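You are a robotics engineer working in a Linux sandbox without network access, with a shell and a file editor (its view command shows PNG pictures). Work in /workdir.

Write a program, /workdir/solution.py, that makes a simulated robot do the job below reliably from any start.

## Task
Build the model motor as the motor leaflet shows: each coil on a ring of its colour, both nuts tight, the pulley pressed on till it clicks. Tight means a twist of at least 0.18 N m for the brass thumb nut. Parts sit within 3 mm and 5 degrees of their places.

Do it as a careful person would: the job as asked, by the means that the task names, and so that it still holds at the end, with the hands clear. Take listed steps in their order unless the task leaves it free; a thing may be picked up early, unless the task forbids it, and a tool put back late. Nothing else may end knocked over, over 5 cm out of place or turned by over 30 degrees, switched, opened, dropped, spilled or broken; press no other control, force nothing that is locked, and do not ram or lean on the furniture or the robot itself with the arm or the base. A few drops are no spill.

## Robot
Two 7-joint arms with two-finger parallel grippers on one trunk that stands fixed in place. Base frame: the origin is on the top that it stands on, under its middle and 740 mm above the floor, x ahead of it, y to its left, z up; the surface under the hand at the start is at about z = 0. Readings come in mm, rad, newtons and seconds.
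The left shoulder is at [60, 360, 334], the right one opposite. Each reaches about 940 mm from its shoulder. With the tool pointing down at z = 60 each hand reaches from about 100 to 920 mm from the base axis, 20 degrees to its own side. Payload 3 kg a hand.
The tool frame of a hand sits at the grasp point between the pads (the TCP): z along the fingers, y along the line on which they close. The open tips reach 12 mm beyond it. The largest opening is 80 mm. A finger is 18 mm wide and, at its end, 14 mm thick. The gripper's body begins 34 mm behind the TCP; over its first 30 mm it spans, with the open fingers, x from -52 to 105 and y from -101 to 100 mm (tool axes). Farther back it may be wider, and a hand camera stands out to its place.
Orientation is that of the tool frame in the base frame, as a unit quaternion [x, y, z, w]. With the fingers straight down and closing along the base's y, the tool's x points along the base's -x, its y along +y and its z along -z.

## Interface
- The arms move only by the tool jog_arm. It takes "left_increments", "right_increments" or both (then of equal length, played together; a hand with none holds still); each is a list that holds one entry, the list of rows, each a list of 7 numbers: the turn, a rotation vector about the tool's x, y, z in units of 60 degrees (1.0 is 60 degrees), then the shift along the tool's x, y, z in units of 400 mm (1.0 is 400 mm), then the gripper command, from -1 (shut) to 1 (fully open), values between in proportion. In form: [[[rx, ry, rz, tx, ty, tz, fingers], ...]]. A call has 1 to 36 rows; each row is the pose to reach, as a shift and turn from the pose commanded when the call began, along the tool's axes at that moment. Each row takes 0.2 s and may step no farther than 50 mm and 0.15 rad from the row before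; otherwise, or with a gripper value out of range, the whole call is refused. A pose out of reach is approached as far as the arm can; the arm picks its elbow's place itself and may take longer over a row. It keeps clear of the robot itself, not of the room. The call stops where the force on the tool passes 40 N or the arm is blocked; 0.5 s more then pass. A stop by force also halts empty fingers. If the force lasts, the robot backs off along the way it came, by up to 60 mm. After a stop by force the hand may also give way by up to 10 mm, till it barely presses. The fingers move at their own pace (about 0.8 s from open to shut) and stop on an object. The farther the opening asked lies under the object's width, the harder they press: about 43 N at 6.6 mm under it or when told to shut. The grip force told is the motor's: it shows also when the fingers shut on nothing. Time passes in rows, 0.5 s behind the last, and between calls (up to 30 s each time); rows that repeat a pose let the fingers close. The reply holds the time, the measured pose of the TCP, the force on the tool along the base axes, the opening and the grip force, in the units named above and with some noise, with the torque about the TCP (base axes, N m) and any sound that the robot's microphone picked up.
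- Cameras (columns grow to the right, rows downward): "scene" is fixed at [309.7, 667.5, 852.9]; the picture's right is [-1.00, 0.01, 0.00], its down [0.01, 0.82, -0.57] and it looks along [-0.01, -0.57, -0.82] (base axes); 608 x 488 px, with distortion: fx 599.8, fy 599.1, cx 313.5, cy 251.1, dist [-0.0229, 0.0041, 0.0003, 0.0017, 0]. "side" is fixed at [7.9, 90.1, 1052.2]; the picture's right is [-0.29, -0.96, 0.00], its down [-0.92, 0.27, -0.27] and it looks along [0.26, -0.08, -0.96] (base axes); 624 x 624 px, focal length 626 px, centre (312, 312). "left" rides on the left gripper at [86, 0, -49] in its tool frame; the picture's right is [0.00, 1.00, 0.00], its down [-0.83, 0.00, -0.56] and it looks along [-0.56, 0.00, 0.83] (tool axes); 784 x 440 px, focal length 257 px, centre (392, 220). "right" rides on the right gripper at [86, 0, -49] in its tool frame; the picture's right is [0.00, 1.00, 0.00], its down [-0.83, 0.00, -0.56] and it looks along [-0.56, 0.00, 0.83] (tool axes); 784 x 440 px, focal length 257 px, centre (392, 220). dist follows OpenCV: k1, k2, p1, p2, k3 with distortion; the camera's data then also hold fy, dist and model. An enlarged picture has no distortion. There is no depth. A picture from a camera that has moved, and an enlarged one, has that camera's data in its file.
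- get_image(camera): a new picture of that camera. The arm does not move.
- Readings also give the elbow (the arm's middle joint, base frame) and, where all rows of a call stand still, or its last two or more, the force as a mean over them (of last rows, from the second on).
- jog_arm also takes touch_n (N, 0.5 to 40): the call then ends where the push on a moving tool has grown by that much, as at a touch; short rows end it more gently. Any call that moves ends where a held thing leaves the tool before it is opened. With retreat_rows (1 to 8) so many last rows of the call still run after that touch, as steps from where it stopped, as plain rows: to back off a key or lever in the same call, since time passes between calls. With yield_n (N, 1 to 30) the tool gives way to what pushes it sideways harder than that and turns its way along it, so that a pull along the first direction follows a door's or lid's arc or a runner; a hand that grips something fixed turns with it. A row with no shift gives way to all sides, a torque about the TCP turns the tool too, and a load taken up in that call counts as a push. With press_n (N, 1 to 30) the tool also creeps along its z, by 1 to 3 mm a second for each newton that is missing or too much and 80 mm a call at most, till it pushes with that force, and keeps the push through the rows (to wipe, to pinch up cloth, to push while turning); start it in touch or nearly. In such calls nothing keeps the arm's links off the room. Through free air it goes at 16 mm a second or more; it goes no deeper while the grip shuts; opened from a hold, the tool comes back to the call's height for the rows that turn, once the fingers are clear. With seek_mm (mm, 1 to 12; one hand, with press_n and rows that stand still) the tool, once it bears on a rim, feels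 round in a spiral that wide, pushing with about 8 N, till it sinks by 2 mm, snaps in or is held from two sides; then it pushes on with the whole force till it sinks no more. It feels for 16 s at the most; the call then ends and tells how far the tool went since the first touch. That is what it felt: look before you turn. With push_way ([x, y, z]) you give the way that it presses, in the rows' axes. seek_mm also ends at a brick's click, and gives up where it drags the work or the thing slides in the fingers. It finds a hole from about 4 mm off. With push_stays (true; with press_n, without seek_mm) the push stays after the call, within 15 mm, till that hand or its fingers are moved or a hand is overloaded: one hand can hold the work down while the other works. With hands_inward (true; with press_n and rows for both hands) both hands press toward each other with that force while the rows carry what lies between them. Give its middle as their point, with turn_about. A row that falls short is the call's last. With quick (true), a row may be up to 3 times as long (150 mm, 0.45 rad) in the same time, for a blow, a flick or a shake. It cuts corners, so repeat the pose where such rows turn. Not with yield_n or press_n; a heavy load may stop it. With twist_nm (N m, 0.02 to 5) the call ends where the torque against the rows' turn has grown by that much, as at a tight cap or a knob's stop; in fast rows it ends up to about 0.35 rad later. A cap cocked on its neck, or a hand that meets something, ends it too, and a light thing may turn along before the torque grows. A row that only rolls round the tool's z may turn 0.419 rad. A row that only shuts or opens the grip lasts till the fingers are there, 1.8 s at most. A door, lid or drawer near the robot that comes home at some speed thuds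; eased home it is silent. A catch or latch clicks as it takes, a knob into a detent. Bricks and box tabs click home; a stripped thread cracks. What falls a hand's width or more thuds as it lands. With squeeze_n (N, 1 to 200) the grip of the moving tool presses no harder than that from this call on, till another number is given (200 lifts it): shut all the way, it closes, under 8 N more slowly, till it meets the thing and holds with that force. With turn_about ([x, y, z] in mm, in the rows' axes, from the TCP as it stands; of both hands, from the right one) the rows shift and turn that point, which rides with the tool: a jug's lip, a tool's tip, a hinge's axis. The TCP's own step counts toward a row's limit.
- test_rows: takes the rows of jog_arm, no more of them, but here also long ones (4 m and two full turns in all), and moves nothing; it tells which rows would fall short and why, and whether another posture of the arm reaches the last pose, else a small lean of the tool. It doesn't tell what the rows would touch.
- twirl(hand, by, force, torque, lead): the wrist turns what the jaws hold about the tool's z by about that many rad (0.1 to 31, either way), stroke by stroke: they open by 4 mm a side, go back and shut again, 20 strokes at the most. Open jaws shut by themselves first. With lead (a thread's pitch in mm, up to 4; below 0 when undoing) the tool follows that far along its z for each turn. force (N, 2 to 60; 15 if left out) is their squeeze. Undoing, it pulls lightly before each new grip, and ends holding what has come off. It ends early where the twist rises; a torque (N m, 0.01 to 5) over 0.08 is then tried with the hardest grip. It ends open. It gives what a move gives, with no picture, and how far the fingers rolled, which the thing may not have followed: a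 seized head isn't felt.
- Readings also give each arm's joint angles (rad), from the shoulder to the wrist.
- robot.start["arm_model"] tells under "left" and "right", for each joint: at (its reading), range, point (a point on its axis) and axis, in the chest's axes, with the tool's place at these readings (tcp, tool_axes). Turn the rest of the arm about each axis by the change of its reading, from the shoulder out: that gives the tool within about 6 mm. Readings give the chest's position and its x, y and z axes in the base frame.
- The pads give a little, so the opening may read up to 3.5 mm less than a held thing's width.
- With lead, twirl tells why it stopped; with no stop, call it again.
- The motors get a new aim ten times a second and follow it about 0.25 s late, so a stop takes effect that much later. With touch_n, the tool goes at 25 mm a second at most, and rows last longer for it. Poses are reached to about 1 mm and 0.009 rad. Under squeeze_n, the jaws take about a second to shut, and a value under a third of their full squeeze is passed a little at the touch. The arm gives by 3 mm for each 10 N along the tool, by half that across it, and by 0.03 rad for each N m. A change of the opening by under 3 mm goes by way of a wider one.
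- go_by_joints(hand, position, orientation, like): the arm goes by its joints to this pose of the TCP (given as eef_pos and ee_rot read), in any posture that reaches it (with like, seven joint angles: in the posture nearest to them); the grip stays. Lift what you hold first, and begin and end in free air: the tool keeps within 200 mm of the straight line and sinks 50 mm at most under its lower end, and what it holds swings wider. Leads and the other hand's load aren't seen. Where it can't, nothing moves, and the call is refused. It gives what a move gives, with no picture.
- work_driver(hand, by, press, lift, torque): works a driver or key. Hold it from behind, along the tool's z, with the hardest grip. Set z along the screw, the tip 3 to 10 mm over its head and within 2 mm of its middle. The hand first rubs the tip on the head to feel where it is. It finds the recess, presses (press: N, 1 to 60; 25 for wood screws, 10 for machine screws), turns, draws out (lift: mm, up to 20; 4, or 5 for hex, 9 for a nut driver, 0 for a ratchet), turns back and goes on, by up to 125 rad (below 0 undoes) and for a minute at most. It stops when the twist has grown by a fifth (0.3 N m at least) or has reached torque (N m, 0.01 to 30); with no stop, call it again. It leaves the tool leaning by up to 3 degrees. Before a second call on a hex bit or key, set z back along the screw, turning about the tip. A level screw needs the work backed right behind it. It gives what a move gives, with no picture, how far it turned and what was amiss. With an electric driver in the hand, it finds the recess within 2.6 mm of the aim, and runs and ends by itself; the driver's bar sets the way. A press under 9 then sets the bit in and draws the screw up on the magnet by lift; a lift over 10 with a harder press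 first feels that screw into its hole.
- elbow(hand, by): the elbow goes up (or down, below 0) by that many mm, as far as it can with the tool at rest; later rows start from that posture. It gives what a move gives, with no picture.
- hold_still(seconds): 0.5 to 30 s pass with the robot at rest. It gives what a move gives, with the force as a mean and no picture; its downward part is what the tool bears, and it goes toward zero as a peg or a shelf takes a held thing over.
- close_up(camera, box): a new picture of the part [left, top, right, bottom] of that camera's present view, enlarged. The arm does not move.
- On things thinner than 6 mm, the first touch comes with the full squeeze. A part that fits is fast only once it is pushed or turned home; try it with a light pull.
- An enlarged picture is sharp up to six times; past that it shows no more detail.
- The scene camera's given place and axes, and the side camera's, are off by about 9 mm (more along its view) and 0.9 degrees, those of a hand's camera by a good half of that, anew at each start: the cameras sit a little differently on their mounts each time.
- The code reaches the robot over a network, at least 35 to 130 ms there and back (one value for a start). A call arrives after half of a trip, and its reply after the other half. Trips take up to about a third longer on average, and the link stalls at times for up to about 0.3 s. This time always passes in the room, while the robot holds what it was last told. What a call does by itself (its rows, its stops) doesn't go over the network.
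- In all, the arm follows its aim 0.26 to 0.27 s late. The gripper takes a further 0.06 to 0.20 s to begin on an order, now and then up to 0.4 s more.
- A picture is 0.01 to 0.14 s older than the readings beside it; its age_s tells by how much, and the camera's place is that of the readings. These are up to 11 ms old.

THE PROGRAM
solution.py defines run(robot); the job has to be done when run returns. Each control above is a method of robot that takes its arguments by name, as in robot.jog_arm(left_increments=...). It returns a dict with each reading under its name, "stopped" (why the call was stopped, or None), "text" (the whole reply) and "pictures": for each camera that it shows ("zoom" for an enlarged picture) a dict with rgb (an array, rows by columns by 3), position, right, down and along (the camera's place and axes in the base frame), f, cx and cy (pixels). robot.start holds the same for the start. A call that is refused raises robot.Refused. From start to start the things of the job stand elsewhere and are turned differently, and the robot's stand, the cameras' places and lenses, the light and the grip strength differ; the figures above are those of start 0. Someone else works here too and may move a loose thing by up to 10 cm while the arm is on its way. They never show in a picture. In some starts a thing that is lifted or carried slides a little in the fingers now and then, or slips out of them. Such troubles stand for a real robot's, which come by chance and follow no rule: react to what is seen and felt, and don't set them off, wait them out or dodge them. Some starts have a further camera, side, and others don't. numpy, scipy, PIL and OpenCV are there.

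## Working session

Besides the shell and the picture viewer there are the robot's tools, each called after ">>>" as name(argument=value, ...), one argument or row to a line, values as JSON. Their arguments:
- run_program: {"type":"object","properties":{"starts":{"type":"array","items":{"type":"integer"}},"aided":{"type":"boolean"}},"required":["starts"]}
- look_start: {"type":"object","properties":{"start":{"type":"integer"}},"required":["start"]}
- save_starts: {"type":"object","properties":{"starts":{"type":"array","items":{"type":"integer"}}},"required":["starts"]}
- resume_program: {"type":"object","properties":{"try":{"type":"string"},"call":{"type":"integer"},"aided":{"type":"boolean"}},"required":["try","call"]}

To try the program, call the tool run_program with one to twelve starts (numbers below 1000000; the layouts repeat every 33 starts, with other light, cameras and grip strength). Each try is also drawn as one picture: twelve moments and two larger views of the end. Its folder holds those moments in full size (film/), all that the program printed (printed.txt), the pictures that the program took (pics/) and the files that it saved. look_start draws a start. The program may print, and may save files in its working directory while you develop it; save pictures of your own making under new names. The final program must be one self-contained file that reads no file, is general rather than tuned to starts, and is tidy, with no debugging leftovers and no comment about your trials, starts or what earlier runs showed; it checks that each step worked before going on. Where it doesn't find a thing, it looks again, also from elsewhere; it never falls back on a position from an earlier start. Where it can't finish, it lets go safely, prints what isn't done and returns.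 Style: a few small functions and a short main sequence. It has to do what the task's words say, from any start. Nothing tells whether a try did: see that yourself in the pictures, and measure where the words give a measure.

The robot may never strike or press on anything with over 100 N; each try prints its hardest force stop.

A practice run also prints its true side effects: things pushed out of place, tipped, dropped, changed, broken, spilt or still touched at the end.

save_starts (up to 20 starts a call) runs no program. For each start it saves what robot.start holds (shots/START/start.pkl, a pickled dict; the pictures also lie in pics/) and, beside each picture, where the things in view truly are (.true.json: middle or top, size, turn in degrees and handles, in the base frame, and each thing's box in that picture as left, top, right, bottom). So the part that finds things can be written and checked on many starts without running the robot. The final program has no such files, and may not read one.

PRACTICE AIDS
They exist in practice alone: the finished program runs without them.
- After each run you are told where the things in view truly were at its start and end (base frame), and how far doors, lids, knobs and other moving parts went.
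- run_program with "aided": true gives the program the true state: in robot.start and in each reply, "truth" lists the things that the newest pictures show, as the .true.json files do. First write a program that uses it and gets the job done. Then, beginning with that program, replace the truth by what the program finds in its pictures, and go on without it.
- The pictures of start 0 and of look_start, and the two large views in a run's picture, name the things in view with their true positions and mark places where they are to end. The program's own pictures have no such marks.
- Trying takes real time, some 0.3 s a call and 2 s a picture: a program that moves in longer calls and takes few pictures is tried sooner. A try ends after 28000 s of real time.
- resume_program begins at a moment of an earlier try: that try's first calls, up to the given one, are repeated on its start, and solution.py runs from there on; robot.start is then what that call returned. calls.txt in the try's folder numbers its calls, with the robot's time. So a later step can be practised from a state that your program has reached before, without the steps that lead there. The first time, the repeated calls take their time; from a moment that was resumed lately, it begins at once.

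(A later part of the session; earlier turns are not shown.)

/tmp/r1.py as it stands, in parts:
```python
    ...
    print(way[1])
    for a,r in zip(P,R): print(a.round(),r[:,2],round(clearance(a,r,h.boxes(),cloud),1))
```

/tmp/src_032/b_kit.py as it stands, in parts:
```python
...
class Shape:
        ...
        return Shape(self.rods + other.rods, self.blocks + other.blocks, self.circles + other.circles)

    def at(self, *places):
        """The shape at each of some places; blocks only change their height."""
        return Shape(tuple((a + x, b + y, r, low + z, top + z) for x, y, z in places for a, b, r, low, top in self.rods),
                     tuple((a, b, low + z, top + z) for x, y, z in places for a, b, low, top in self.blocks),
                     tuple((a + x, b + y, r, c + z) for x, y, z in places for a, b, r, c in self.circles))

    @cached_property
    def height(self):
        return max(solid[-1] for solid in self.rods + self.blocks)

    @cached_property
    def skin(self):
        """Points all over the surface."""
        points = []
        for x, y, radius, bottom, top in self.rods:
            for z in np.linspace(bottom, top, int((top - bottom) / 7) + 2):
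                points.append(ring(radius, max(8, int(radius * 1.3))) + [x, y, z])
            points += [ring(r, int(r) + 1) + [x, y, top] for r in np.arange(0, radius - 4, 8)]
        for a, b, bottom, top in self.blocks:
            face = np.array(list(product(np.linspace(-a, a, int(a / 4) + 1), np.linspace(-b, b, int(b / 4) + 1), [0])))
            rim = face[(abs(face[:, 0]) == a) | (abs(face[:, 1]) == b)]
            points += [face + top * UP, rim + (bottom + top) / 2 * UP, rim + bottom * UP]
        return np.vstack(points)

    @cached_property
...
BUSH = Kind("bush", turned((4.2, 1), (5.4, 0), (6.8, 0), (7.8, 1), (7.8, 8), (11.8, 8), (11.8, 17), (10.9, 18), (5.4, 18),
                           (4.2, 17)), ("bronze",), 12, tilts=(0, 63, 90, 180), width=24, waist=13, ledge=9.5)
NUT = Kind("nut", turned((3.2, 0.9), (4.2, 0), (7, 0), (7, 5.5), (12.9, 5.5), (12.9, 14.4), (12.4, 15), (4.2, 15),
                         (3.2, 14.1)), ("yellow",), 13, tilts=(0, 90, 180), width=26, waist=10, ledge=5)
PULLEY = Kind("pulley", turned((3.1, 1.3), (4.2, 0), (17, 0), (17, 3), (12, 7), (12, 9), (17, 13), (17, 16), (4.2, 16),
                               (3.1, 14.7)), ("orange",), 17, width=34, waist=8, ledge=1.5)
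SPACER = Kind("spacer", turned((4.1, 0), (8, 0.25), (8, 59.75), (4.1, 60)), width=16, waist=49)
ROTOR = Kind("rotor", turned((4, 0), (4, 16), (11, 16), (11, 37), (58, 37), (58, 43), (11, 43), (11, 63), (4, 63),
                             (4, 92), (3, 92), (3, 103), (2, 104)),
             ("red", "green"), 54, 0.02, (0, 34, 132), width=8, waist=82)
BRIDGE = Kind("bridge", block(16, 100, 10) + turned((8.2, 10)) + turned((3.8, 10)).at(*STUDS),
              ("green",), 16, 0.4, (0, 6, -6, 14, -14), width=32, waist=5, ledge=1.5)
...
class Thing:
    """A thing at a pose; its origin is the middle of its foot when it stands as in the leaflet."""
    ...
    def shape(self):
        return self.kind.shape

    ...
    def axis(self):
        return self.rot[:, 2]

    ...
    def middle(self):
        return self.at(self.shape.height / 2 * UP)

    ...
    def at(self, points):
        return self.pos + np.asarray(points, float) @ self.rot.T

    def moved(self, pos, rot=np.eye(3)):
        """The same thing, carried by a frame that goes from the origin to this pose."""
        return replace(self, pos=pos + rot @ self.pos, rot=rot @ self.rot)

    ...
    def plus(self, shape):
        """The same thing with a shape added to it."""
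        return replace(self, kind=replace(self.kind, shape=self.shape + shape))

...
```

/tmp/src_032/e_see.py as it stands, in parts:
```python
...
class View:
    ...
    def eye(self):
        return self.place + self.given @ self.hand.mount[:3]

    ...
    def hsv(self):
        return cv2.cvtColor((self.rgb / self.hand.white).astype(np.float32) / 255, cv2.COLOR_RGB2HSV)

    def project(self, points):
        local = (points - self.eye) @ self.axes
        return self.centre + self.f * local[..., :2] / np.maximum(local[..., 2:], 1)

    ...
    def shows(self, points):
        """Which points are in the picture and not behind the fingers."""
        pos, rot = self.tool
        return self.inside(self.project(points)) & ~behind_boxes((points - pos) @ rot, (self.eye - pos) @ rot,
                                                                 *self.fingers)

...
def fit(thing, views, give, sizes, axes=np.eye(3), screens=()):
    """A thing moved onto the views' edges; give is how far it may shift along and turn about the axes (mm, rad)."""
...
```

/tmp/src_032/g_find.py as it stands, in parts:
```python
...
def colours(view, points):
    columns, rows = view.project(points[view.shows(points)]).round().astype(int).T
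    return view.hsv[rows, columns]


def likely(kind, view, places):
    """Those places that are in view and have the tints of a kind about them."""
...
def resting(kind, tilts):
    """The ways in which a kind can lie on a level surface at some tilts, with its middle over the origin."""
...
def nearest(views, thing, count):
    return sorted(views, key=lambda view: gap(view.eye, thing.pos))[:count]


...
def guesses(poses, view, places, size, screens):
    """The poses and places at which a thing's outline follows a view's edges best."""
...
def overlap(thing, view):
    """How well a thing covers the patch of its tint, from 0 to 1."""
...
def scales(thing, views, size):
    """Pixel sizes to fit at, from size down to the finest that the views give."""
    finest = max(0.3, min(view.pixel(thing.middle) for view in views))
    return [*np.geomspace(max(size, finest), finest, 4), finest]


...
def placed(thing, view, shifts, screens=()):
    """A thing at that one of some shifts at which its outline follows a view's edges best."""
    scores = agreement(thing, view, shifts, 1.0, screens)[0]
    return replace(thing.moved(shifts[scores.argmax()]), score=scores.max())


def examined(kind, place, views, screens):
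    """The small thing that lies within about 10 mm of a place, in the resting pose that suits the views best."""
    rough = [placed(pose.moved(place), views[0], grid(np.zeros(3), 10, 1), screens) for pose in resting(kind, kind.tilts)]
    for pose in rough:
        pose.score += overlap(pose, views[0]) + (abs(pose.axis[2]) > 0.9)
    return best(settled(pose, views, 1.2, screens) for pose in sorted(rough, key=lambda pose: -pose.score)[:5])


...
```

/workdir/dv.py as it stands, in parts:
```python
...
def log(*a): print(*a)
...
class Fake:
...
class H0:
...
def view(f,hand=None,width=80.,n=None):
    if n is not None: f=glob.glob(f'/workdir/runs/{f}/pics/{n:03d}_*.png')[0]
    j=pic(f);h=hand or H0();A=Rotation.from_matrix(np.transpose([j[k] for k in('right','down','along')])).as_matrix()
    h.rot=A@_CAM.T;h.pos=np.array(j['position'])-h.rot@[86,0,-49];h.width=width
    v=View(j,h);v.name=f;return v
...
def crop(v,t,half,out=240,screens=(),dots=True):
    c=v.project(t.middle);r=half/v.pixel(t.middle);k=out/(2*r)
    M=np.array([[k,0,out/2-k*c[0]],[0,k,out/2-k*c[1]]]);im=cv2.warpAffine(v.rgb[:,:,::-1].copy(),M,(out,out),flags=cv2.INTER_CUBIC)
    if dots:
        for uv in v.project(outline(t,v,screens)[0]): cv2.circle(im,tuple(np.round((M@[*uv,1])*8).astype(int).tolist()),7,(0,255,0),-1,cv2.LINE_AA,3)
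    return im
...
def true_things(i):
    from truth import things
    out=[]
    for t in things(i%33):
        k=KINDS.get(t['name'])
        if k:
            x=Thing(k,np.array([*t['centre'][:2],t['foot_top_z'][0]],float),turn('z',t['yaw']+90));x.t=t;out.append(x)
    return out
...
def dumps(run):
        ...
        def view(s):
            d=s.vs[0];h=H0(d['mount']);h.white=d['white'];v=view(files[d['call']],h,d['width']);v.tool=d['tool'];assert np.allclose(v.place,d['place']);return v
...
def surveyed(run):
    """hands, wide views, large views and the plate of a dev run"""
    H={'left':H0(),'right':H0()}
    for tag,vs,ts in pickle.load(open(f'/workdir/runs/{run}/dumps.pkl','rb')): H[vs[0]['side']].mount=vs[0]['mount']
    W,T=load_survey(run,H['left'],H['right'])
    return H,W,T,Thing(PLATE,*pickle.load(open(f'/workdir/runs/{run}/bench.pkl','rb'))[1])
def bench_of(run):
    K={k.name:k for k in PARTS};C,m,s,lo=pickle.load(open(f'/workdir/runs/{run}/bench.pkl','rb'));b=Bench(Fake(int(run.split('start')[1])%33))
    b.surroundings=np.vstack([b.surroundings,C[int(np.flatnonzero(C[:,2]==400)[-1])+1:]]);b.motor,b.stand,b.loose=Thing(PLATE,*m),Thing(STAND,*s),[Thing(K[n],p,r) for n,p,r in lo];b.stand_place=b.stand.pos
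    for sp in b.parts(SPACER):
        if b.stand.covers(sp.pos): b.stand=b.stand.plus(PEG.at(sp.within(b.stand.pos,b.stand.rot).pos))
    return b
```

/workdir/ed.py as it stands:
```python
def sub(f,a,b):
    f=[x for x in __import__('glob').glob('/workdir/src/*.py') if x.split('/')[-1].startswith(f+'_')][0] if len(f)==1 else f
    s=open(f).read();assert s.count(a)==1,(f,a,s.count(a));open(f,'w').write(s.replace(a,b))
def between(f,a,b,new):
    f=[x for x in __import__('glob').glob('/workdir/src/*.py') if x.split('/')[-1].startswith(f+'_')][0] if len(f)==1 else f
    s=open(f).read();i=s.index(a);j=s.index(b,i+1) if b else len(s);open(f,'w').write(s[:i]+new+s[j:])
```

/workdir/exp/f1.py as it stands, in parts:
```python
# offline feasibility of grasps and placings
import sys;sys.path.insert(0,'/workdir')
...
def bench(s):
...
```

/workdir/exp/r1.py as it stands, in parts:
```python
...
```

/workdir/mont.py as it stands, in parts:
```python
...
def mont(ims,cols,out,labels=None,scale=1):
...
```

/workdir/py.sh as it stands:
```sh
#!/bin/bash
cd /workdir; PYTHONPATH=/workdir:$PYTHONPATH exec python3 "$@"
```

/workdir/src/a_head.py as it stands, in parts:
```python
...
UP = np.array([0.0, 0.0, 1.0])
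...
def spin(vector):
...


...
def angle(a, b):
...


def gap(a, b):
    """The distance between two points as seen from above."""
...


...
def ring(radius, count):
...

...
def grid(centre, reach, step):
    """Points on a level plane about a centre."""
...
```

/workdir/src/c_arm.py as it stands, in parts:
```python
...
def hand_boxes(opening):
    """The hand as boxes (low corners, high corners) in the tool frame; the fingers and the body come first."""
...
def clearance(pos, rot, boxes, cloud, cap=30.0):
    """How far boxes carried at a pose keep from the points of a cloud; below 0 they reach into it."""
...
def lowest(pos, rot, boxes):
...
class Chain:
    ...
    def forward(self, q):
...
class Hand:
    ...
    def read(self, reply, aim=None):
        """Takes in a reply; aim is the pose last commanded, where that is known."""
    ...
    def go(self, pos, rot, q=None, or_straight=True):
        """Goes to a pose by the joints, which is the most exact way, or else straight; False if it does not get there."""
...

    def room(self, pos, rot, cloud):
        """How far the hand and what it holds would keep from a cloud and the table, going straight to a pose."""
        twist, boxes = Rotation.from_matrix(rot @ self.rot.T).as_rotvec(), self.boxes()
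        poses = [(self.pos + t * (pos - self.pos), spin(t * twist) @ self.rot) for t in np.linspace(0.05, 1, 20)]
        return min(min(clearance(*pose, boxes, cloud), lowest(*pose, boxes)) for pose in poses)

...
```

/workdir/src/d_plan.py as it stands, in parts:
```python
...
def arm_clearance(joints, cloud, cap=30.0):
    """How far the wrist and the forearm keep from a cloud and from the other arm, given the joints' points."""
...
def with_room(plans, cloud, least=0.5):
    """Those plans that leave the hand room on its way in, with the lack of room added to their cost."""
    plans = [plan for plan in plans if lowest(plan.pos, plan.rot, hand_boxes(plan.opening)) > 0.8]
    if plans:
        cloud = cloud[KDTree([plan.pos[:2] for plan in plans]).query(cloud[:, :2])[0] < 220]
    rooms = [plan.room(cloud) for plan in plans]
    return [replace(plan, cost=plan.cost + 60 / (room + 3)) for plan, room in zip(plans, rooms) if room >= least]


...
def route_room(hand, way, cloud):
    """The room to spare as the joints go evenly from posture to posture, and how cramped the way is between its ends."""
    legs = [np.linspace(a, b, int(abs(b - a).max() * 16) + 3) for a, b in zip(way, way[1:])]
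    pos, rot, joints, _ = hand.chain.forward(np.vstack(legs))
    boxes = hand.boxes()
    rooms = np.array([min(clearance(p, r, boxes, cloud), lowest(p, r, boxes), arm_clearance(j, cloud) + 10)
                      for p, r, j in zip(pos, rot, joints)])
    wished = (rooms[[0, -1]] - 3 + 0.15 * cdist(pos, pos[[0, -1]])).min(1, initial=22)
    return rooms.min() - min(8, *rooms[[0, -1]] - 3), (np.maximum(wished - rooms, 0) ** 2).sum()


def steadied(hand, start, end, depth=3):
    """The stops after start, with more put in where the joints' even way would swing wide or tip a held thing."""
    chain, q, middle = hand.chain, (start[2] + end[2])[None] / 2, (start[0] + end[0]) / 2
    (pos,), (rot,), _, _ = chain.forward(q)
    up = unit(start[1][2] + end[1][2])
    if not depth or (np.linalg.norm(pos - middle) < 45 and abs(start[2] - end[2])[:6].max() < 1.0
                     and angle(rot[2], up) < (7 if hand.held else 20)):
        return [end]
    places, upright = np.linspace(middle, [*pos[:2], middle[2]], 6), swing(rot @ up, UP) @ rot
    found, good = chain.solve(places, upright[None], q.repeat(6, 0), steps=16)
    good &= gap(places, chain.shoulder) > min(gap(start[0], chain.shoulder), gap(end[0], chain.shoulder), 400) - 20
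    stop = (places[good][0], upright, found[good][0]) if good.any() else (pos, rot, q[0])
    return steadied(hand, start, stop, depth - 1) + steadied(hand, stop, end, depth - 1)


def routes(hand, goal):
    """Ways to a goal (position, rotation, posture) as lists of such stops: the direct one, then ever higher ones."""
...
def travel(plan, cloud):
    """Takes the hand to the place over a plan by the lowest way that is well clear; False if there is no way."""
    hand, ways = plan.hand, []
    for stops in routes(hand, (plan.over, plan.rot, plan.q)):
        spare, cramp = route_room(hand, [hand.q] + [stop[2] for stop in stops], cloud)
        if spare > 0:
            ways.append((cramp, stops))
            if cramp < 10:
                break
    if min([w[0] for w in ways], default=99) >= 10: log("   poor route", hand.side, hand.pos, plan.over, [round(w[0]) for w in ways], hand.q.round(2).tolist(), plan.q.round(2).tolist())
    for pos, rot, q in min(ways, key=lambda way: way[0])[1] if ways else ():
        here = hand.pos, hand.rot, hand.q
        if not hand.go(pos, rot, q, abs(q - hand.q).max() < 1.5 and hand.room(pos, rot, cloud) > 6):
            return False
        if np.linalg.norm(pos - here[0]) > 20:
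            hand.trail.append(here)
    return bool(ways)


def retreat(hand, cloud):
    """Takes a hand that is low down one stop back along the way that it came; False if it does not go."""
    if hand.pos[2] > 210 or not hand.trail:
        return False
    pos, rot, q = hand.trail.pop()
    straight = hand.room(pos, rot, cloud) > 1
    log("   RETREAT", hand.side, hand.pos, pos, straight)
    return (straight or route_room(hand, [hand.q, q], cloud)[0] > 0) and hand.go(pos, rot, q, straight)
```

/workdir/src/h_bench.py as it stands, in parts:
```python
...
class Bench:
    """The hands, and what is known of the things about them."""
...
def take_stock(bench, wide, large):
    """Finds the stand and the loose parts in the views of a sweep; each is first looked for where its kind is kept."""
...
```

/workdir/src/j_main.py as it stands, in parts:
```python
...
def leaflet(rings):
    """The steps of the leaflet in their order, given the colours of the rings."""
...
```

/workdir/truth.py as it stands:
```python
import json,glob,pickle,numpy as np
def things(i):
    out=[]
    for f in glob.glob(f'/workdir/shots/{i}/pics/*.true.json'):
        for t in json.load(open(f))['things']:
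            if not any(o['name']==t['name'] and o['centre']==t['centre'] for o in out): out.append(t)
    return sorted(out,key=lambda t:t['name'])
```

```bash
cd /workdir; cat > /tmp/r2.py <<'E'
from dv import *
run='036_start253'
H,W,T,P=surveyed(run)
b=bench_of(run)
print([(t.kind.name,t.middle.round().tolist()) for t in b.loose])
p=np.array([417.,-486,0]); t=Thing(BUSH,p)
vs=nearest([v for v in T if v.shows(t.middle[None])[0]],t,6)
ims=[crop(v,t,70,300,dots=False) for v in vs]
mont(ims,3,'/workdir/v/a.png',[str(v.eye.round()) for v in vs],1)
for v in vs:
    pl=grid(p,10,2); print(v.eye.round(),len(likely(BUSH,v,pl)),len(pl),[ (g.pos.round().tolist(),round(g.score,2)) for g in guesses(resting(BUSH,[0]),v,likely(BUSH,v,pl),2.0,[P])])
own=[v for v in vs if v.hand is vs[0].hand][:3]
e=examined(BUSH,p,own,[P]); print(e.middle,e.axis,e.score)
for v in own: print(np.round(np.percentile(colours(v,grid(p+12*UP,6,1)),[25,50,75],axis=0),2).tolist())
E
./py.sh /tmp/r2.py
```

```text
[('red coil', [351.0, -54.0, 12.0]), ('nut', [382.0, -470.0, 8.0]), ('pulley', [231.0, -258.0, 8.0]), ('bridge', [388.0, -232.0, 5.0]), ('yellow coil', [278.0, -123.0, 12.0]), ('red coil', [140.0, -66.0, 12.0]), ('yellow coil', [135.0, -516.0, 12.0]), ('blue coil', [305.0, -198.0, 12.0]), ('nut', [70.0, -195.0, 7.0]), ('blue coil', [17.0, -229.0, 12.0]), ('bush', [369.0, -433.0, 9.0]), ('rotor', [39.0, -626.0, 51.0]), ('spacer', [349.0, -632.0, 50.0]), ('spacer', [224.0, -762.0, 50.0])]
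[ 409. -420.  484.] 0 121 []
[ 278. -521.  485.] 82 121 [([415.0, -488.0, 0.0], np.float64(0.55)), ([415.0, -484.0, 0.0], np.float64(0.48)), ([419.0, -488.0, 0.0], np.float64(0.66)), ([419.0, -484.0, 0.0], np.float64(0.57))]
[ 358. -620.  485.] 0 121 []
[ 337. -320.  485.] 102 121 [([415.0, -486.0, 0.0], np.float64(0.52)), ([415.0, -484.0, 0.0], np.float64(0.53)), ([419.0, -486.0, 0.0], np.float64(0.62)), ([419.0, -484.0, 0.0], np.float64(0.62))]
[ 310. -260.  206.] 87 121 [([413.0, -482.0, 0.0], np.float64(0.26))]
[ 418.87 -486.56    9.  ] [-0.  0.  1.] 0.4218725514582561
[[28.9, 0.41, 0.61], [32.29, 0.55, 0.76], [35.79, 0.71, 0.95]]
[[29.28, 0.61, 0.52], [30.95, 0.66, 0.64], [32.36, 0.74, 0.78]]
[[29.7, 0.24, 0.65], [32.04, 0.43, 0.85], [37.07, 0.65, 1.01]]
```

View /workdir/v/a.png

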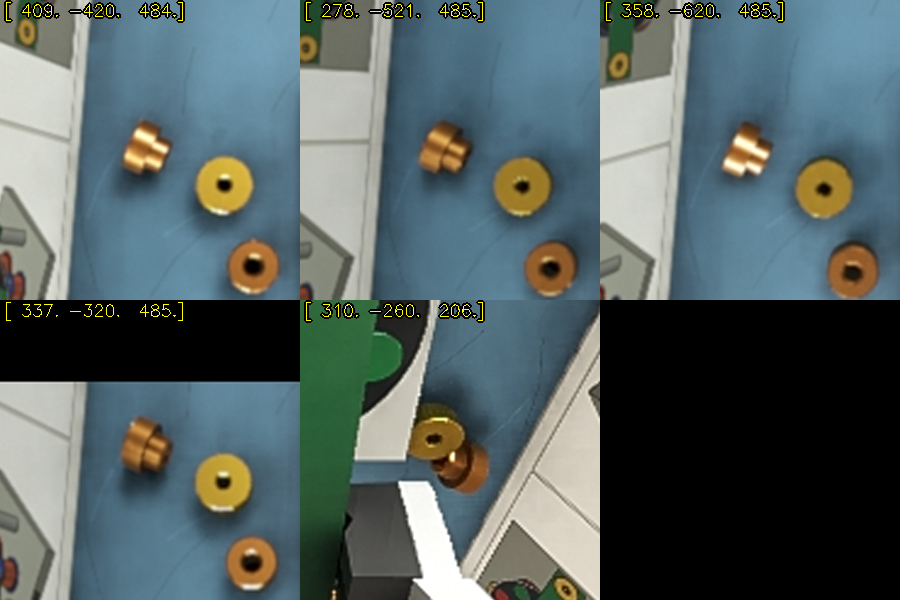

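```bash
cd /workdir; cat > /tmp/r2.py <<'E'
from dv import *
import dv
run='036_start253'
H,W,T,P=surveyed(run)
p=np.array([417.,-486,0]); t=Thing(BUSH,p)
vs=nearest([v for v in T if v.shows(t.middle[None])[0]],t,6)
own=[v for v in vs if v.hand is vs[0].hand][:3]
rough=[placed(pose.moved(p), own[0], grid(np.zeros(3), 10, 1), [P]) for pose in resting(BUSH, BUSH.tilts)]
out=[]
for r in rough:
    s=fit(r,own,[8,8,.1,0,0,.2],scales(r,own,1.2),screens=[P])
    out.append((round(s.score,2),round(r.score,2),round(overlap(r,own[0]),2),[round(overlap(s,v),2) for v in own],s.axis.round(2).tolist(),s.middle.round().tolist()))
for o in sorted(out,reverse=True)[:8]: print(*o)
v=own[0]; c=v.project(t.middle).round().astype(int)
print(v.hand.white)
for k,f in enumerate((1,100,100)): print((v.hsv[c[1]-12:c[1]+13:2,c[0]-14:c[0]+15:2,k]*f).astype(int))
E
./py.sh /tmp/r2.py
```

```text
0.48 0.49 0.28 [np.float64(0.31), np.float64(0.52), np.float64(0.23)] [-0.51, -0.73, 0.45] [421.0, -485.0, 11.0]
0.48 0.47 0.31 [np.float64(0.29), np.float64(0.54), np.float64(0.24)] [-0.61, -0.65, 0.45] [421.0, -485.0, 11.0]
0.47 0.5 0.3 [np.float64(0.32), np.float64(0.56), np.float64(0.24)] [-0.0, 0.0, 1.0] [419.0, -487.0, 9.0]
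0.43 0.38 0.31 [np.float64(0.3), np.float64(0.55), np.float64(0.24)] [-0.73, -0.52, 0.45] [421.0, -485.0, 11.0]
0.42 0.51 0.28 [np.float64(0.29), np.float64(0.61), np.float64(0.26)] [0.16, 0.88, 0.45] [419.0, -488.0, 11.0]
0.42 0.47 0.28 [np.float64(0.26), np.float64(0.58), np.float64(0.3)] [0.0, 0.89, 0.45] [420.0, -488.0, 11.0]
0.4 0.2 0.25 [np.float64(0.34), np.float64(0.64), np.float64(0.3)] [0.92, -0.38, -0.0] [417.0, -486.0, 12.0]
0.39 0.46 0.21 [np.float64(0.21), np.float64(0.41), np.float64(0.18)] [-0.11, -0.88, 0.45] [419.0, -478.0, 11.0]
[0.99 1.02 0.99]
[[206 206 206 211  21  26  26  26  21 356 210 208 207 206 205]
 [206 206 207  26  32  32  30  28  25  21 217 207 205 207 204]
 [207 207 214  32  53  49  36  33  30  25 225 210 208 207 206]
 [207 208 340  29  36  45  53  52  35  28  15 247 214 208 205]
 [208 215  17  26  30  32  35  42  37  32  28  24  15 211 205]
 [210 341  24  26  27  28  29  31  39  45  34  30  24 211 206]
 [210  26  30  30  27  26  26  27  30  33  44  36  25 209 206]
 [201  35  36  33  31  28  28  29  29  29  30  31 219 207 206]
 [114  37  41  39  36  33  32  34  33  30  28  25 211 206 207]
 [ 25  31  34  36  41  40  34  41  42  35  32  17 208 205 206]
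 [283  26  29  31  33  35  31  32  35  41  39 203 205 206 206]
 [208 319  23  26  27  29  25  24  27  30  39 208 206 207 206]
 [207 206 206  17  19  18 216 219 350 356 208 206 206 205 206]]
[[36 37 36 23 33 67 71 62 41  9 26 35 36 37 36]
 [37 37 32  9 35 54 68 76 72 51 15 34 37 36 36]
 [37 36 19 27 19 25 38 52 63 54 13 32 35 36 36]
 [37 34  8 49 41 29 20 21 34 63 28  7 25 34 36]
 [36 26 33 70 71 59 44 29 32 54 69 62 19 26 36]
 [33  9 57 72 75 77 73 57 31 24 34 48 49 22 36]
 [26 36 59 68 71 74 75 80 57 39 24 24 26 29 38]
 [14 37 50 61 67 69 72 74 76 78 58 38  4 34 38]
 [ 3 38 43 45 54 60 52 51 60 69 69 52 24 36 37]
 [15 55 55 48 43 41 45 37 38 45 49 17 32 36 37]
 [ 3 48 64 64 56 45 63 55 45 32 32 19 36 36 37]
 [31  2 34 53 60 53 49 51 56 46 14 32 37 37 38]
 [40 36 19 15 32 23 21 15  6  2 29 37 37 38 37]]
[[ 50  48  46  41  41  48  42  37  34  33  40  46  48  50  52]
 [ 48  48  45  39  83  78  61  50  44  35  33  44  45  48  50]
 [ 48  47  41  65 100 100  96  80  63  38  36  43  44  48  49]
 [ 46  45  40  71  96 100 100 100  94  40  32  34  42  46  48]
 [ 45  42  41  58  68  80  93 100  93  60  43  34  31  42  48]
 [ 44  38  55  60  59  59  64  77 100 100  91  68  37  40  49]
 [ 41  53  79  72  65  59  57  52  70  91 100 100  42  44  49]
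 [ 37  78  97  86  76  70  62  58  58  56  69  66  31  50  50]
 [ 34  89 100 100  94  83  85  89  80  69  61  35  42  50  51]
 [ 34  66  83  98 100 100  92 100 100  96  71  30  46  48  50]
 [ 32  45  53  66  81  88  52  69  88 100  59  34  45  47  50]
 [ 32  25  37  46  54  47  26  34  48  57  29  40  45  47  50]
 [ 32  26  21  22  33  24  15  15  19  27  38  44  48  49  51]]
```

```bash
cd /workdir; cat > /tmp/r3.py <<'E'
from dv import *
run='036_start265'
b=bench_of(run); D=[d for d in dumps(run) if d.tag=='close'][:12]
ims=[]
for d in D:
    pos,rot=d.vs[0]['tool']; t=d.found[0]
    print(d.k,t.middle,round(t.score,2),pos,'tilt',round(np.degrees(np.arcsin(rot[2,0]))),'x',rot[:,0],'y',rot[:,1])
    if rot[2,0]<-.4:
        ims.append(d.view.rgb[:,:,::-1])
        for z in (27,17):
            p=np.r_[t.middle[:2]+(pos-d.guess.middle)[:2]*0+(pos[:2]-d.guess.middle[:2]),z]
            lo,hi=hand_boxes(33.)
            print('   ',z,{n:[round(clearance(p,rot,(lo[i:i+1],hi[i:i+1]),c)) for i in range(12)] for n,c in (('motor',b.motor.skin),('stand',b.stand.skin),('sur',b.surroundings))})
print(b.stand.pos,b.stand.rot[:,0])
mont(ims,2,'/workdir/v/a.png',None,1)
E
./py.sh /tmp/r3.py; sed -n '312,316p;403,407p' runs/036_start265/log.txt | cut -c1-220
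```

```text
44 [ 145.64 -192.51    8.99] 0.81 [ 145.7 -193.1   62.3] tilt 0 x [ 0.5   0.87 -0.  ] y [ 0.87 -0.5   0.  ]
65 [299.31 -99.63   9.  ] 0.76 [ 299.2 -102.3   63.8] tilt 15 x [-0.25  0.93  0.26] y [0.97 0.26 0.  ]
66 [ 164.12 -193.33   11.73] 0.81 [ 169.4 -194.1   56. ] tilt -15 x [ 0.97 -0.02 -0.26] y [-0.02 -1.    0.  ]
87 [299.03 -99.85   9.01] 0.75 [ 299.6 -102.2   62.8] tilt 15 x [-0.25  0.93  0.26] y [0.97 0.26 0.  ]
88 [299.6  -99.62   9.  ] 0.62 [ 298.5 -101.    56.3] tilt -30 x [-0.44 -0.75 -0.5 ] y [-0.86  0.5   0.  ]
    27 {'motor': [1, 22, 16, 30, 22, 30, 30, 30, 22, 30, 30, 30], 'stand': [30, 26, 30, 24, 30, 23, 26, 30, 30, 7, 29, 30], 'sur': [30, 30, 30, 30, 30, 30, 30, 30, 30, 30, 30, 30]}
    17 {'motor': [1, 22, 8, 30, 14, 30, 28, 30, 22, 30, 30, 30], 'stand': [30, 25, 30, 20, 30, 18, 16, 30, 30, 2, 21, 30], 'sur': [30, 30, 30, 30, 30, 30, 30, 30, 30, 30, 30, 30]}
113 [299.17 -99.77   9.  ] 0.74 [ 299.  -101.5   64.3] tilt 15 x [-0.25  0.93  0.26] y [ 0.97  0.26 -0.  ]
114 [ 298.62 -100.56    8.98] 0.62 [ 298.6 -100.8   57.2] tilt -30 x [-0.43 -0.75 -0.5 ] y [-0.87  0.5  -0.  ]
    27 {'motor': [2, 23, 16, 30, 22, 30, 30, 30, 23, 30, 30, 30], 'stand': [30, 25, 30, 23, 30, 22, 26, 30, 30, 7, 29, 30], 'sur': [30, 30, 30, 30, 30, 30, 30, 30, 30, 30, 30, 30]}
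    17 {'motor': [2, 23, 8, 30, 14, 30, 29, 30, 23, 30, 30, 30], 'stand': [30, 24, 30, 19, 30, 17, 16, 30, 30, 3, 21, 30], 'sur': [30, 30, 30, 30, 30, 30, 30, 30, 30, 30, 30, 30]}
137 [299.25 -99.82   9.  ] 0.75 [ 298.5 -101.7   63.9] tilt 15 x [-0.25  0.93  0.26] y [0.97 0.26 0.  ]
138 [300.07 -99.55   8.99] 0.6 [ 298.5 -101.1   56.7] tilt -30 x [-0.44 -0.75 -0.5 ] y [-0.87  0.5   0.  ]
    27 {'motor': [1, 22, 16, 30, 22, 30, 30, 30, 22, 30, 30, 30], 'stand': [30, 26, 30, 24, 30, 23, 26, 30, 30, 6, 29, 30], 'sur': [30, 30, 30, 30, 30, 30, 30, 30, 30, 30, 30, 30]}
    17 {'motor': [1, 22, 8, 30, 14, 30, 28, 30, 22, 30, 30, 30], 'stand': [30, 25, 30, 20, 30, 18, 16, 30, 30, 2, 20, 30], 'sur': [30, 30, 30, 30, 30, 30, 30, 30, 30, 30, 30, 30]}
159 [299.2  -99.86   9.  ] 0.74 [ 299.9 -101.6   64.1] tilt 15 x [-0.25  0.93  0.26] y [ 0.97  0.26 -0.  ]
160 [299.39 -99.72   9.01] 0.64 [ 300.1 -100.5   55.8] tilt -15 x [ 0.25 -0.93 -0.26] y [-0.97 -0.26  0.  ]
161 [470.9  354.67  10.91] 0.59 [470.3 354.6  62.6] tilt 58 x [-0.46 -0.26  0.85] y [-0.5   0.87 -0.  ]
[ 348.46 -256.55   -0.01] [ 0.25  0.97 -0.  ]
  #417 close_up r {'box': [263, 150, 522, 295]} pic 114 
   close look bush [-0.6 -0.8 -0. ] 180 0.62
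  #418 t450.0 go_by_joints r   -> [297.6, -101.6, 41.8] F[-0.2, 0.3, -0.9] T0.03 w32.5 g0.0 dq 0.07 
  #419 t451.6 jog_arm r [12.5  0.  21.7] {'touch_n': 8} -> [297.8, -101.3, 26.7] F[0.2, -0.3, 1.8] T-0.03 w32.5 g0.0  ['stopped in row 3 (right hand): TOUCH']
TROUBLE the hand did not get all the way 
  #526 close_up l {'box': [262, 151, 521, 296]} pic 138 
   close look bush [ 0.8  0.3 -0. ] 180 0.6
  #527 t588.6 go_by_joints l   -> [299.4, -101.0, 41.9] F[0.1, 0.5, 1.3] T-0.01 w33.4 g0.0 dq 0.05 
  #528 t590.2 jog_arm l [12.5  0.  21.7] {'touch_n': 8} -> [299.7, -100.8, 27.3] F[0.2, -0.6, 1.3] T-0.01 w33.4 g0.0  ['stopped in row 3 (left hand): TOUCH']
TROUBLE the hand did not get all the way 
```

View /workdir/v/a.png

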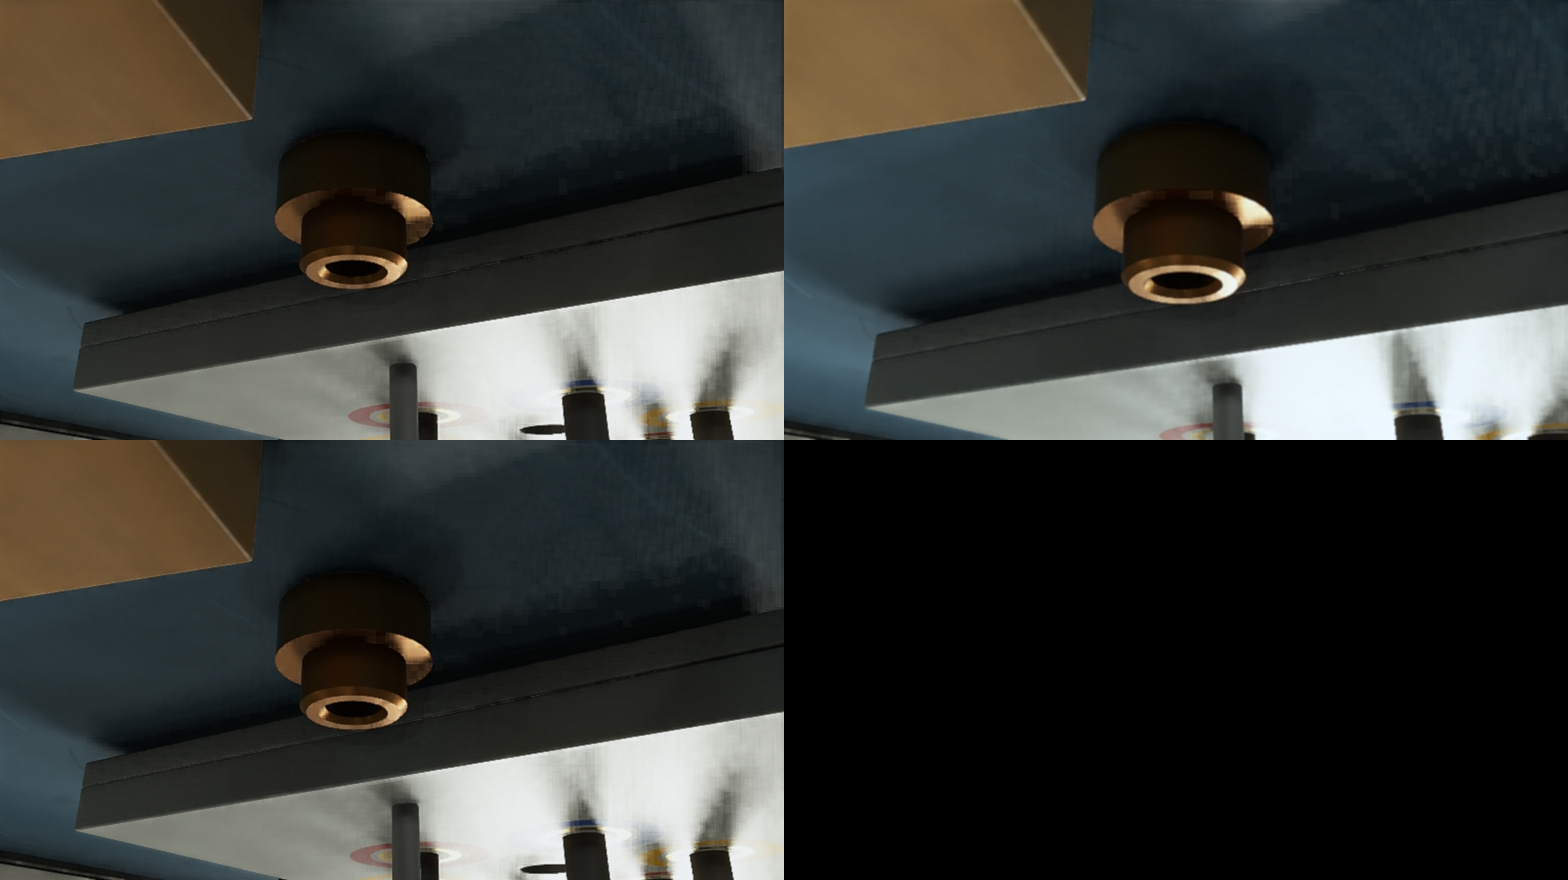

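```bash
cd /workdir; cp -r src /tmp/src_036; cat > /tmp/x.py <<'E'
from ed import *
between('b','        for x, y, radius, bottom, top in self.rods:\n            for z in np.linspace','        return np.vstack(points)','''        for x, y, radius, bottom, top in self.rods:
            for z in np.linspace(bottom, top, int((top - bottom) / 7) + 2):
                points.append(ring(radius, max(8, int(radius * (2.2 if z == top else 1.3)))) + [x, y, z])
            points += [ring(r, int(r) + 1) + [x, y, top] for r in np.arange(0, radius - 4, 8)]
        for a, b, bottom, top in self.blocks:
            face, fine = (np.array(list(product(np.linspace(-a, a, int(a / k) + 1), np.linspace(-b, b, int(b / k) + 1), [0])))
                          for k in (4, 1.2))
            rim = fine[(abs(fine[:, 0]) == a) | (abs(fine[:, 1]) == b)]
            points += [face + top * UP, rim + top * UP, rim[::3] + (bottom + top) / 2 * UP, rim[::3] + bottom * UP]
''')
sub('b','''    @cached_property
    def rims(self):''','''    @cached_property
    def boxes(self):
        """A box round each solid: their low corners and their high corners."""
        boxes = np.array([(x - r, y - r, bottom, x + r, y + r, top) for x, y, r, bottom, top in self.rods]
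                         + [(-a, -b, bottom, a, b, top) for a, b, bottom, top in self.blocks], float)
        return boxes[:, :3], boxes[:, 3:]

    @cached_property
    def rims(self):''')
s=open('src/c_arm.py').read()
i=s.index('    def room(self, pos, rot, cloud):')
s=s[:i]+'''    def room_at(self, pos, rot, cloud):
        """How far the hand and what it holds would keep from a cloud and the table at a pose."""
        bodies = [(pos, rot, hand_boxes(self.width))]
        if self.held:
            bodies.append((pos + rot @ self.held.pos, rot @ self.held.rot, self.held.shape.boxes))
        return min(min(clearance(*body, cloud), lowest(*body)) for body in bodies)

    def room_to(self, pos, rot, cloud):
        """The least of that room on the straight way to a pose."""
        twist = Rotation.from_matrix(rot @ self.rot.T).as_rotvec()
        return min(self.room_at(self.pos + t * (pos - self.pos), spin(t * twist) @ self.rot, cloud)
                   for t in np.linspace(0.05, 1, 20))

'''
open('src/c_arm.py','w').write(s)
between('d','    boxes = hand.boxes()\n','\n\ndef steadied','''    rooms = np.array([min(hand.room_at(p, r, cloud), arm_clearance(j, cloud) + 10) for p, r, j in zip(pos, rot, joints)])
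    ends, away = np.maximum(rooms[[0, -1]], 0) - 3, cdist(pos, pos[[0, -1]])
    needed = np.minimum(min(8, *ends), rooms[0] - 3 + 0.3 * away[:, 0])
    wished = (ends + 0.15 * away).min(1, initial=22)
    return (rooms - needed).min(), (np.maximum(wished - rooms, 0) ** 2).sum()
''')
sub('d','hand.room(pos, rot, cloud) > 6','hand.room_to(pos, rot, cloud) > 6')
sub('d','hand.room(pos, rot, cloud) > 1','hand.room_to(pos, rot, cloud) > 1')
sub('d','60 / (room + 3)','90 / (room + 1.5)')
E
cat ed.py; ./py.sh /tmp/x.py; grep -n "boxes()\|\.room(" src/*.py; sed -n 38,56p src/b_kit.py; ./py.sh /tmp/r1.py 2>&1 | tail -5
```

```text
def sub(f,a,b):
    f=[x for x in __import__('glob').glob('/workdir/src/*.py') if x.split('/')[-1].startswith(f+'_')][0] if len(f)==1 else f
    s=open(f).read();assert s.count(a)==1,(f,a,s.count(a));open(f,'w').write(s.replace(a,b))
def between(f,a,b,new):
    f=[x for x in __import__('glob').glob('/workdir/src/*.py') if x.split('/')[-1].startswith(f+'_')][0] if len(f)==1 else f
    s=open(f).read();i=s.index(a);j=s.index(b,i+1) if b else len(s);open(f,'w').write(s[:i]+new+s[j:])
src/d_plan.py:57:    rooms = [plan.room(cloud) for plan in plans]
src/i_handle.py:54:    return [plan for plan in plans if plan.opening <= 80 and (kind.small or plan.room(skin) > 1)]
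src/i_handle.py:117:        plans += [plan] if replace(plan, pos=pos + stroke, over=plan.over + stroke).room(cloud) > 2 else []
                          for k in (4, 1.2))
            rim = fine[(abs(fine[:, 0]) == a) | (abs(fine[:, 1]) == b)]
            points += [face + top * UP, rim + top * UP, rim[::3] + (bottom + top) / 2 * UP, rim[::3] + bottom * UP]
        return np.vstack(points)

    @cached_property
    def boxes(self):
        """A box round each solid: their low corners and their high corners."""
        boxes = np.array([(x - r, y - r, bottom, x + r, y + r, top) for x, y, r, bottom, top in self.rods]
                         + [(-a, -b, bottom, a, b, top) for a, b, bottom, top in self.blocks], float)
        return boxes[:, :3], boxes[:, 3:]

    @cached_property
    def rims(self):
        """The sharp edges, in the form that line gives."""
        parts = []
        for x, y, radius, z in self.circles:
            points = ring(radius, int(7 * radius ** 0.5))
            parts.append(np.c_[points + [x, y, z], np.cross(UP, points) * 2 * np.pi / len(points)])
Traceback (most recent call last):
  File "/tmp/r1.py", line 18, in <module>
    for y in range(244,100,-15): print(y,clearance(np.array([461.7,y,72.]),rot,h.boxes(),S))
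                                                                               ^^^^^^^
AttributeError: 'Hand' object has no attribute 'boxes'
```

```bash
cd /workdir; sed -i 's/clearance(np.array(\[461.7,y,72.\]),rot,h.boxes(),S)/h.room_at(np.array([461.7,y,72.]),rot,S)/; s/clearance(a,r,h.boxes(),cloud)/h.room_at(a,r,cloud)/' /tmp/r1.py; ./py.sh /tmp/r1.py 2>&1 | awk '/plans/,/------/' | cut -c1-220 | head -14
cat > /tmp/r4.py <<'E'
from dv import *
run='036_start253'
b=bench_of(run); D=dumps(run)
ms=[d for d in D if d.tag=='motor' and len(d.guess.shape.rods)<60]
steps=leaflet(['red','yellow','blue']*2)
for s in steps[:7]: b.motor=b.motor.plus(s.kind.shape.at(s.seat))
b.loose=[t for t in b.loose if t.kind in (NUT,PULLEY,ROTOR,SPACER,BRIDGE)]
h=b.hands[1]; h.q=np.array([-1.68, 0.23, 1.44, 2.86, 2.4, -0.34, 0.74]); (h.pos,),(h.rot,),_,_=h.chain.forward(h.q[None]); h.width=18; print(h.pos,h.chain.low,h.chain.high)
cloud=b.cloud(); gq=np.array([-1.64, -0.01, -0.07, 2.56, 0.09, 1.42, 0.07]); (gp,),(gr,),_,_=h.chain.forward(gq[None])
t=time.time()
for stops in routes(h,(gp,gr,gq)): print([s[0].round().tolist() for s in stops], np.round(route_room(h,[h.q]+[s[2] for s in stops],cloud),1))
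print(time.time()-t)
q0=h.q.copy()
for j in range(6):
    for d in (-.5,-.25,.25,.5):
        q=np.clip(q0+d*np.eye(7)[j],h.chain.low+.05,h.chain.high-.05); (p,),(r,),_,_=h.chain.forward(q[None])
        if p[2]>110:
            h.q=q0;(h.pos,),(h.rot,),_,_=h.chain.forward(h.q[None])
            rr=route_room(h,[q0,q],cloud)
            h.q,h.pos,h.rot=q,p,r
            print(j,d,p.round(),r[:,2],np.round(rr,1),[round(route_room(h,[h.q]+[s[2] for s in stops],cloud)[0]) for stops in routes(h,(gp,gr,gq))])
E
./py.sh /tmp/r4.py | cut -c1-250
```

```text
plans [(array([314.8 , -18.18, 161.75]), 22)]
[[388.0, 113.0, 117.0], [315.0, -18.0, 162.0]] (np.float64(-10.0734241604805), np.float64(11280.848312919317))
[[416.0, 113.0, 117.0], [370.0, -18.0, 162.0], [315.0, -18.0, 162.0]] (np.float64(-16.06136590242386), np.float64(11547.329928758423))
[[462.0, 244.0, 150.0], [388.0, 113.0, 156.0], [315.0, -18.0, 162.0]] (np.float64(3.0), np.float64(192.926959742727))
[[462.0, 244.0, 150.0], [416.0, 113.0, 156.0], [370.0, -18.0, 162.0], [315.0, -18.0, 162.0]] (np.float64(2.5813074111938477), np.float64(963.3558181956353))
[[462.0, 244.0, 200.0], [388.0, 113.0, 200.0], [315.0, -18.0, 200.0], [315.0, -18.0, 162.0]] (np.float64(3.0), np.float64(44.71141582433458))
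[[462.0, 244.0, 200.0], [416.0, 113.0, 200.0], [370.0, -18.0, 200.0], [315.0, -18.0, 162.0]] (np.float64(3.0), np.float64(622.4315090075484))
[[462.0, 244.0, 260.0], [388.0, 113.0, 260.0], [315.0, -18.0, 260.0], [315.0, -18.0, 162.0]] (np.float64(3.0), np.float64(0.0))
[[462.0, 244.0, 260.0], [416.0, 113.0, 260.0], [370.0, -18.0, 260.0], [315.0, -18.0, 162.0]] (np.float64(3.0), np.float64(0.0))
[[462.0, 244.0, 340.0], [388.0, 113.0, 340.0], [315.0, -18.0, 340.0], [315.0, -18.0, 162.0]] (np.float64(1.2791873812675476), np.float64(5.757231613001004))
[[462.0, 244.0, 340.0], [416.0, 113.0, 340.0], [370.0, -18.0, 340.0], [315.0, -18.0, 162.0]] (np.float64(1.2791873812675476), np.float64(5.757231613001004))
[[462.0, 244.0, 420.0], [388.0, 113.0, 420.0], [315.0, -18.0, 420.0], [315.0, -18.0, 162.0]] (np.float64(2.0606319308280945), np.float64(222.80820360758838))
[[462.0, 244.0, 420.0], [416.0, 113.0, 420.0], [370.0, -18.0, 420.0], [315.0, -18.0, 162.0]] (np.float64(2.0606319308280945), np.float64(222.80820360758838))
plans [(array([314.8 , -18.18, 161.75]), 22)]
[ 242.37 -455.71   90.04] [-2.86 -1.73 -2.86  0.1  -2.86 -0.58 -3.65] [2.86 1.73 2.86 3.04 2.86 3.12 2.08]
[[281.0, -548.0, 101.0], [275.0, -572.0, 111.0], [244.0, -608.0, 132.0], [142.0, -619.0, 153.0], [40.0, -629.0, 174.0]] [ -10.5 7746.8]
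[[370.0, -456.0, 90.0], [345.0, -494.0, 101.0], [320.0, -533.0, 111.0], [269.0, -610.0, 132.0], [40.0, -629.0, 174.0]] [  -0.7 2130.2]
[[281.0, -548.0, 101.0], [275.0, -572.0, 111.0], [244.0, -608.0, 132.0], [142.0, -619.0, 153.0], [40.0, -629.0, 174.0]] [ -10.5 7746.8]
[[281.0, -548.0, 101.0], [275.0, -572.0, 111.0], [244.0, -608.0, 132.0], [142.0, -619.0, 153.0], [40.0, -629.0, 174.0]] [ -10.5 7746.8]
[[280.0, -558.0, 104.0], [266.0, -586.0, 118.0], [212.0, -588.0, 145.0], [126.0, -609.0, 173.0], [40.0, -629.0, 200.0], [40.0, -629.0, 174.0]] [ -10.6 9180.9]
[[280.0, -558.0, 104.0], [266.0, -586.0, 118.0], [212.0, -588.0, 145.0], [126.0, -609.0, 173.0], [40.0, -629.0, 200.0], [40.0, -629.0, 174.0]] [ -10.6 9180.9]
[[281.0, -552.0, 111.0], [269.0, -581.0, 133.0], [218.0, -591.0, 175.0], [129.0, -610.0, 218.0], [40.0, -629.0, 260.0], [40.0, -629.0, 174.0]] [ -11.3 9346.6]
[[281.0, -552.0, 111.0], [269.0, -581.0, 133.0], [218.0, -591.0, 175.0], [129.0, -610.0, 218.0], [40.0, -629.0, 260.0], [40.0, -629.0, 174.0]] [ -11.3 9346.6]
[[288.0, -555.0, 121.0], [274.0, -575.0, 153.0], [230.0, -596.0, 215.0], [135.0, -613.0, 278.0], [40.0, -629.0, 340.0], [40.0, -629.0, 174.0]] [ -12.7 7005.8]
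[[288.0, -555.0, 121.0], [274.0, -575.0, 153.0], [230.0, -596.0, 215.0], [135.0, -613.0, 278.0], [40.0, -629.0, 340.0], [40.0, -629.0, 174.0]] [ -12.7 7005.8]
[[287.0, -565.0, 131.0], [261.0, -580.0, 173.0], [192.0, -572.0, 255.0], [116.0, -601.0, 338.0], [40.0, -629.0, 420.0], [40.0, -629.0, 174.0]] [ -13.4 5847.1]
[[287.0, -565.0, 131.0], [261.0, -580.0, 173.0], [192.0, -572.0, 255.0], [116.0, -601.0, 338.0], [40.0, -629.0, 420.0], [40.0, -629.0, 174.0]] [ -13.4 5847.1]
1.4748568534851074
1 -0.5 [ 231. -563.  156.] [-0.06 -0.47 -0.88] [  4.5 267.3] [-6, 15, -6, 15, 11, -6, -5, -5, 7, 7, -3, -3]
1 -0.25 [ 236. -513.  116.] [-0.03 -0.24 -0.97] [4.5 0. ] [-6, -6, 1, -6, -6, -6, -1, -1, -5, -5, -5, -5]
2 0.5 [ 292. -356.  115.] [ 0.11  0.02 -0.99] [3. 0.] [-7, -5, 2, -8, -5, -5, -10, -10, -5, -5, -6, -6]
3 -0.5 [ 474. -541.  205.] [ 0.44 -0.14 -0.89] [  0.4 275.4] [22, 22, 22, 22, 22, 22, 22, 22, 22, 22, 22, 22]
3 -0.25 [ 366. -497.  132.] [ 0.23 -0.06 -0.97] [  0.6 331. ] [-2, -2, -2, -2, -1, -1, -1, -1, 0, 0, 2, 2]
```

```bash
cd /workdir; cat > /tmp/x.py <<'E'
from ed import *
between('d','def travel(plan, cloud):',None,'''def travel(plan, cloud, retreats=2):
    """Takes the hand to the place over a plan by the lowest way that is well clear; False if there is no way."""
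    hand, ways = plan.hand, []
    for stops in routes(hand, (plan.over, plan.rot, plan.q)):
        spare, cramp = route_room(hand, [hand.q] + [stop[2] for stop in stops], cloud)
        if spare > 0:
            ways.append((cramp, stops))
            if cramp < 10:
                break
    if min([w[0] for w in ways], default=99) >= 10: log("   poor route", hand.side, hand.pos, plan.over, [round(w[0]) for w in ways], hand.q.round(2).tolist(), plan.q.round(2).tolist())
    if not ways:
        return retreats > 0 and not hand.held and retreat(hand, cloud) and travel(plan, cloud, retreats - 1)
    for pos, rot, q in min(ways, key=lambda way: way[0])[1]:
        here = hand.pos, hand.rot, hand.q
        if not hand.go(pos, rot, q, abs(q - hand.q).max() < 1.5 and hand.room_to(pos, rot, cloud) > 6):
            return False
        if np.linalg.norm(pos - here[0]) > 20:
            hand.trail.append(here)
    return True


def retreat(hand, cloud):
    """Takes a low hand up by its shoulder and elbow, or else a stop back along its trail; False if it does not go."""
    if hand.pos[2] > 210:
        return False
    lifts = hand.q - np.outer([0.5, 0.3, 0], np.eye(7)[1]) - np.outer([0, 0.3, 0.5], np.eye(7)[3])
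    stops = [stop for stop in zip(*hand.chain.forward(lifts)[:2], lifts) if stop[0][2] > hand.pos[2] + 40 and not hand.held]
    stops.sort(key=lambda stop: route_room(hand, [hand.q, stop[2]], cloud)[1])
    for pos, rot, q in stops + ([hand.trail.pop()] if hand.trail else []):
        log("   RETREAT", hand.side, hand.pos, pos, len(stops))
        if route_room(hand, [hand.q, q], cloud)[0] > 0 and hand.go(pos, rot, q, hand.room_to(pos, rot, cloud) > 1):
            return True
    return False

''')
E
./py.sh /tmp/x.py; cat > /tmp/r5.py <<'E'
from dv import *
import dv, multiprocessing as mp
from truth import things
def one(run):
    try: H,W,T,P=surveyed(run)
    except Exception as e: return run,None
    L=int(run.split('start')[1])%33
    b=Bench(Fake(L)); b.motor=P; b.surroundings=bench_of(run).surroundings
    take_stock(b,W,T)
    tr=true_things(L); out=[]
    for t in b.loose:
        d=min(gap(t.middle,np.array(x.t['centre'],float)) for x in tr if x.kind is t.kind)
        out.append((t.kind.name,round(float(t.score),2),round(float(d)),round(angle(t.axis,UP))))
    return run,out
if __name__=='__main__':
    runs=sorted({os.path.basename(os.path.dirname(f)) for f in glob.glob('/workdir/runs/03[2-6]*/bench.pkl')+glob.glob('/workdir/runs/029*/bench.pkl')})
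    runs=[r for r in runs if 'survey from' not in open(f'/workdir/runs/{r}/log.txt').read()]
    with mp.Pool(os.cpu_count()) as p:
        for run,out in p.imap(one,runs):
            if out: print(run,len(out),[o for o in out if o[1]<.6 or o[2]>5],flush=True)
E
nproc; time ./py.sh /tmp/r5.py
```

```text
2
029_start200 15 []
029_start202 15 []
029_start208 15 []
029_start209 15 []
029_start210 15 []
029_start211 15 []
034_start245 15 []
034_start246 15 []
034_start247 15 []
034_start248 15 []
035_start249 15 []
035_start254 15 []
035_start255 15 []
035_start256 15 []
035_start257 15 []
035_start258 15 []
036_start253 14 []
036_start259 15 []
036_start261 15 []
036_start263 15 []
036_start265 15 []
036_start284 15 []
real	3m29.275s
user	6m45.913s
sys	0m0.850s
```

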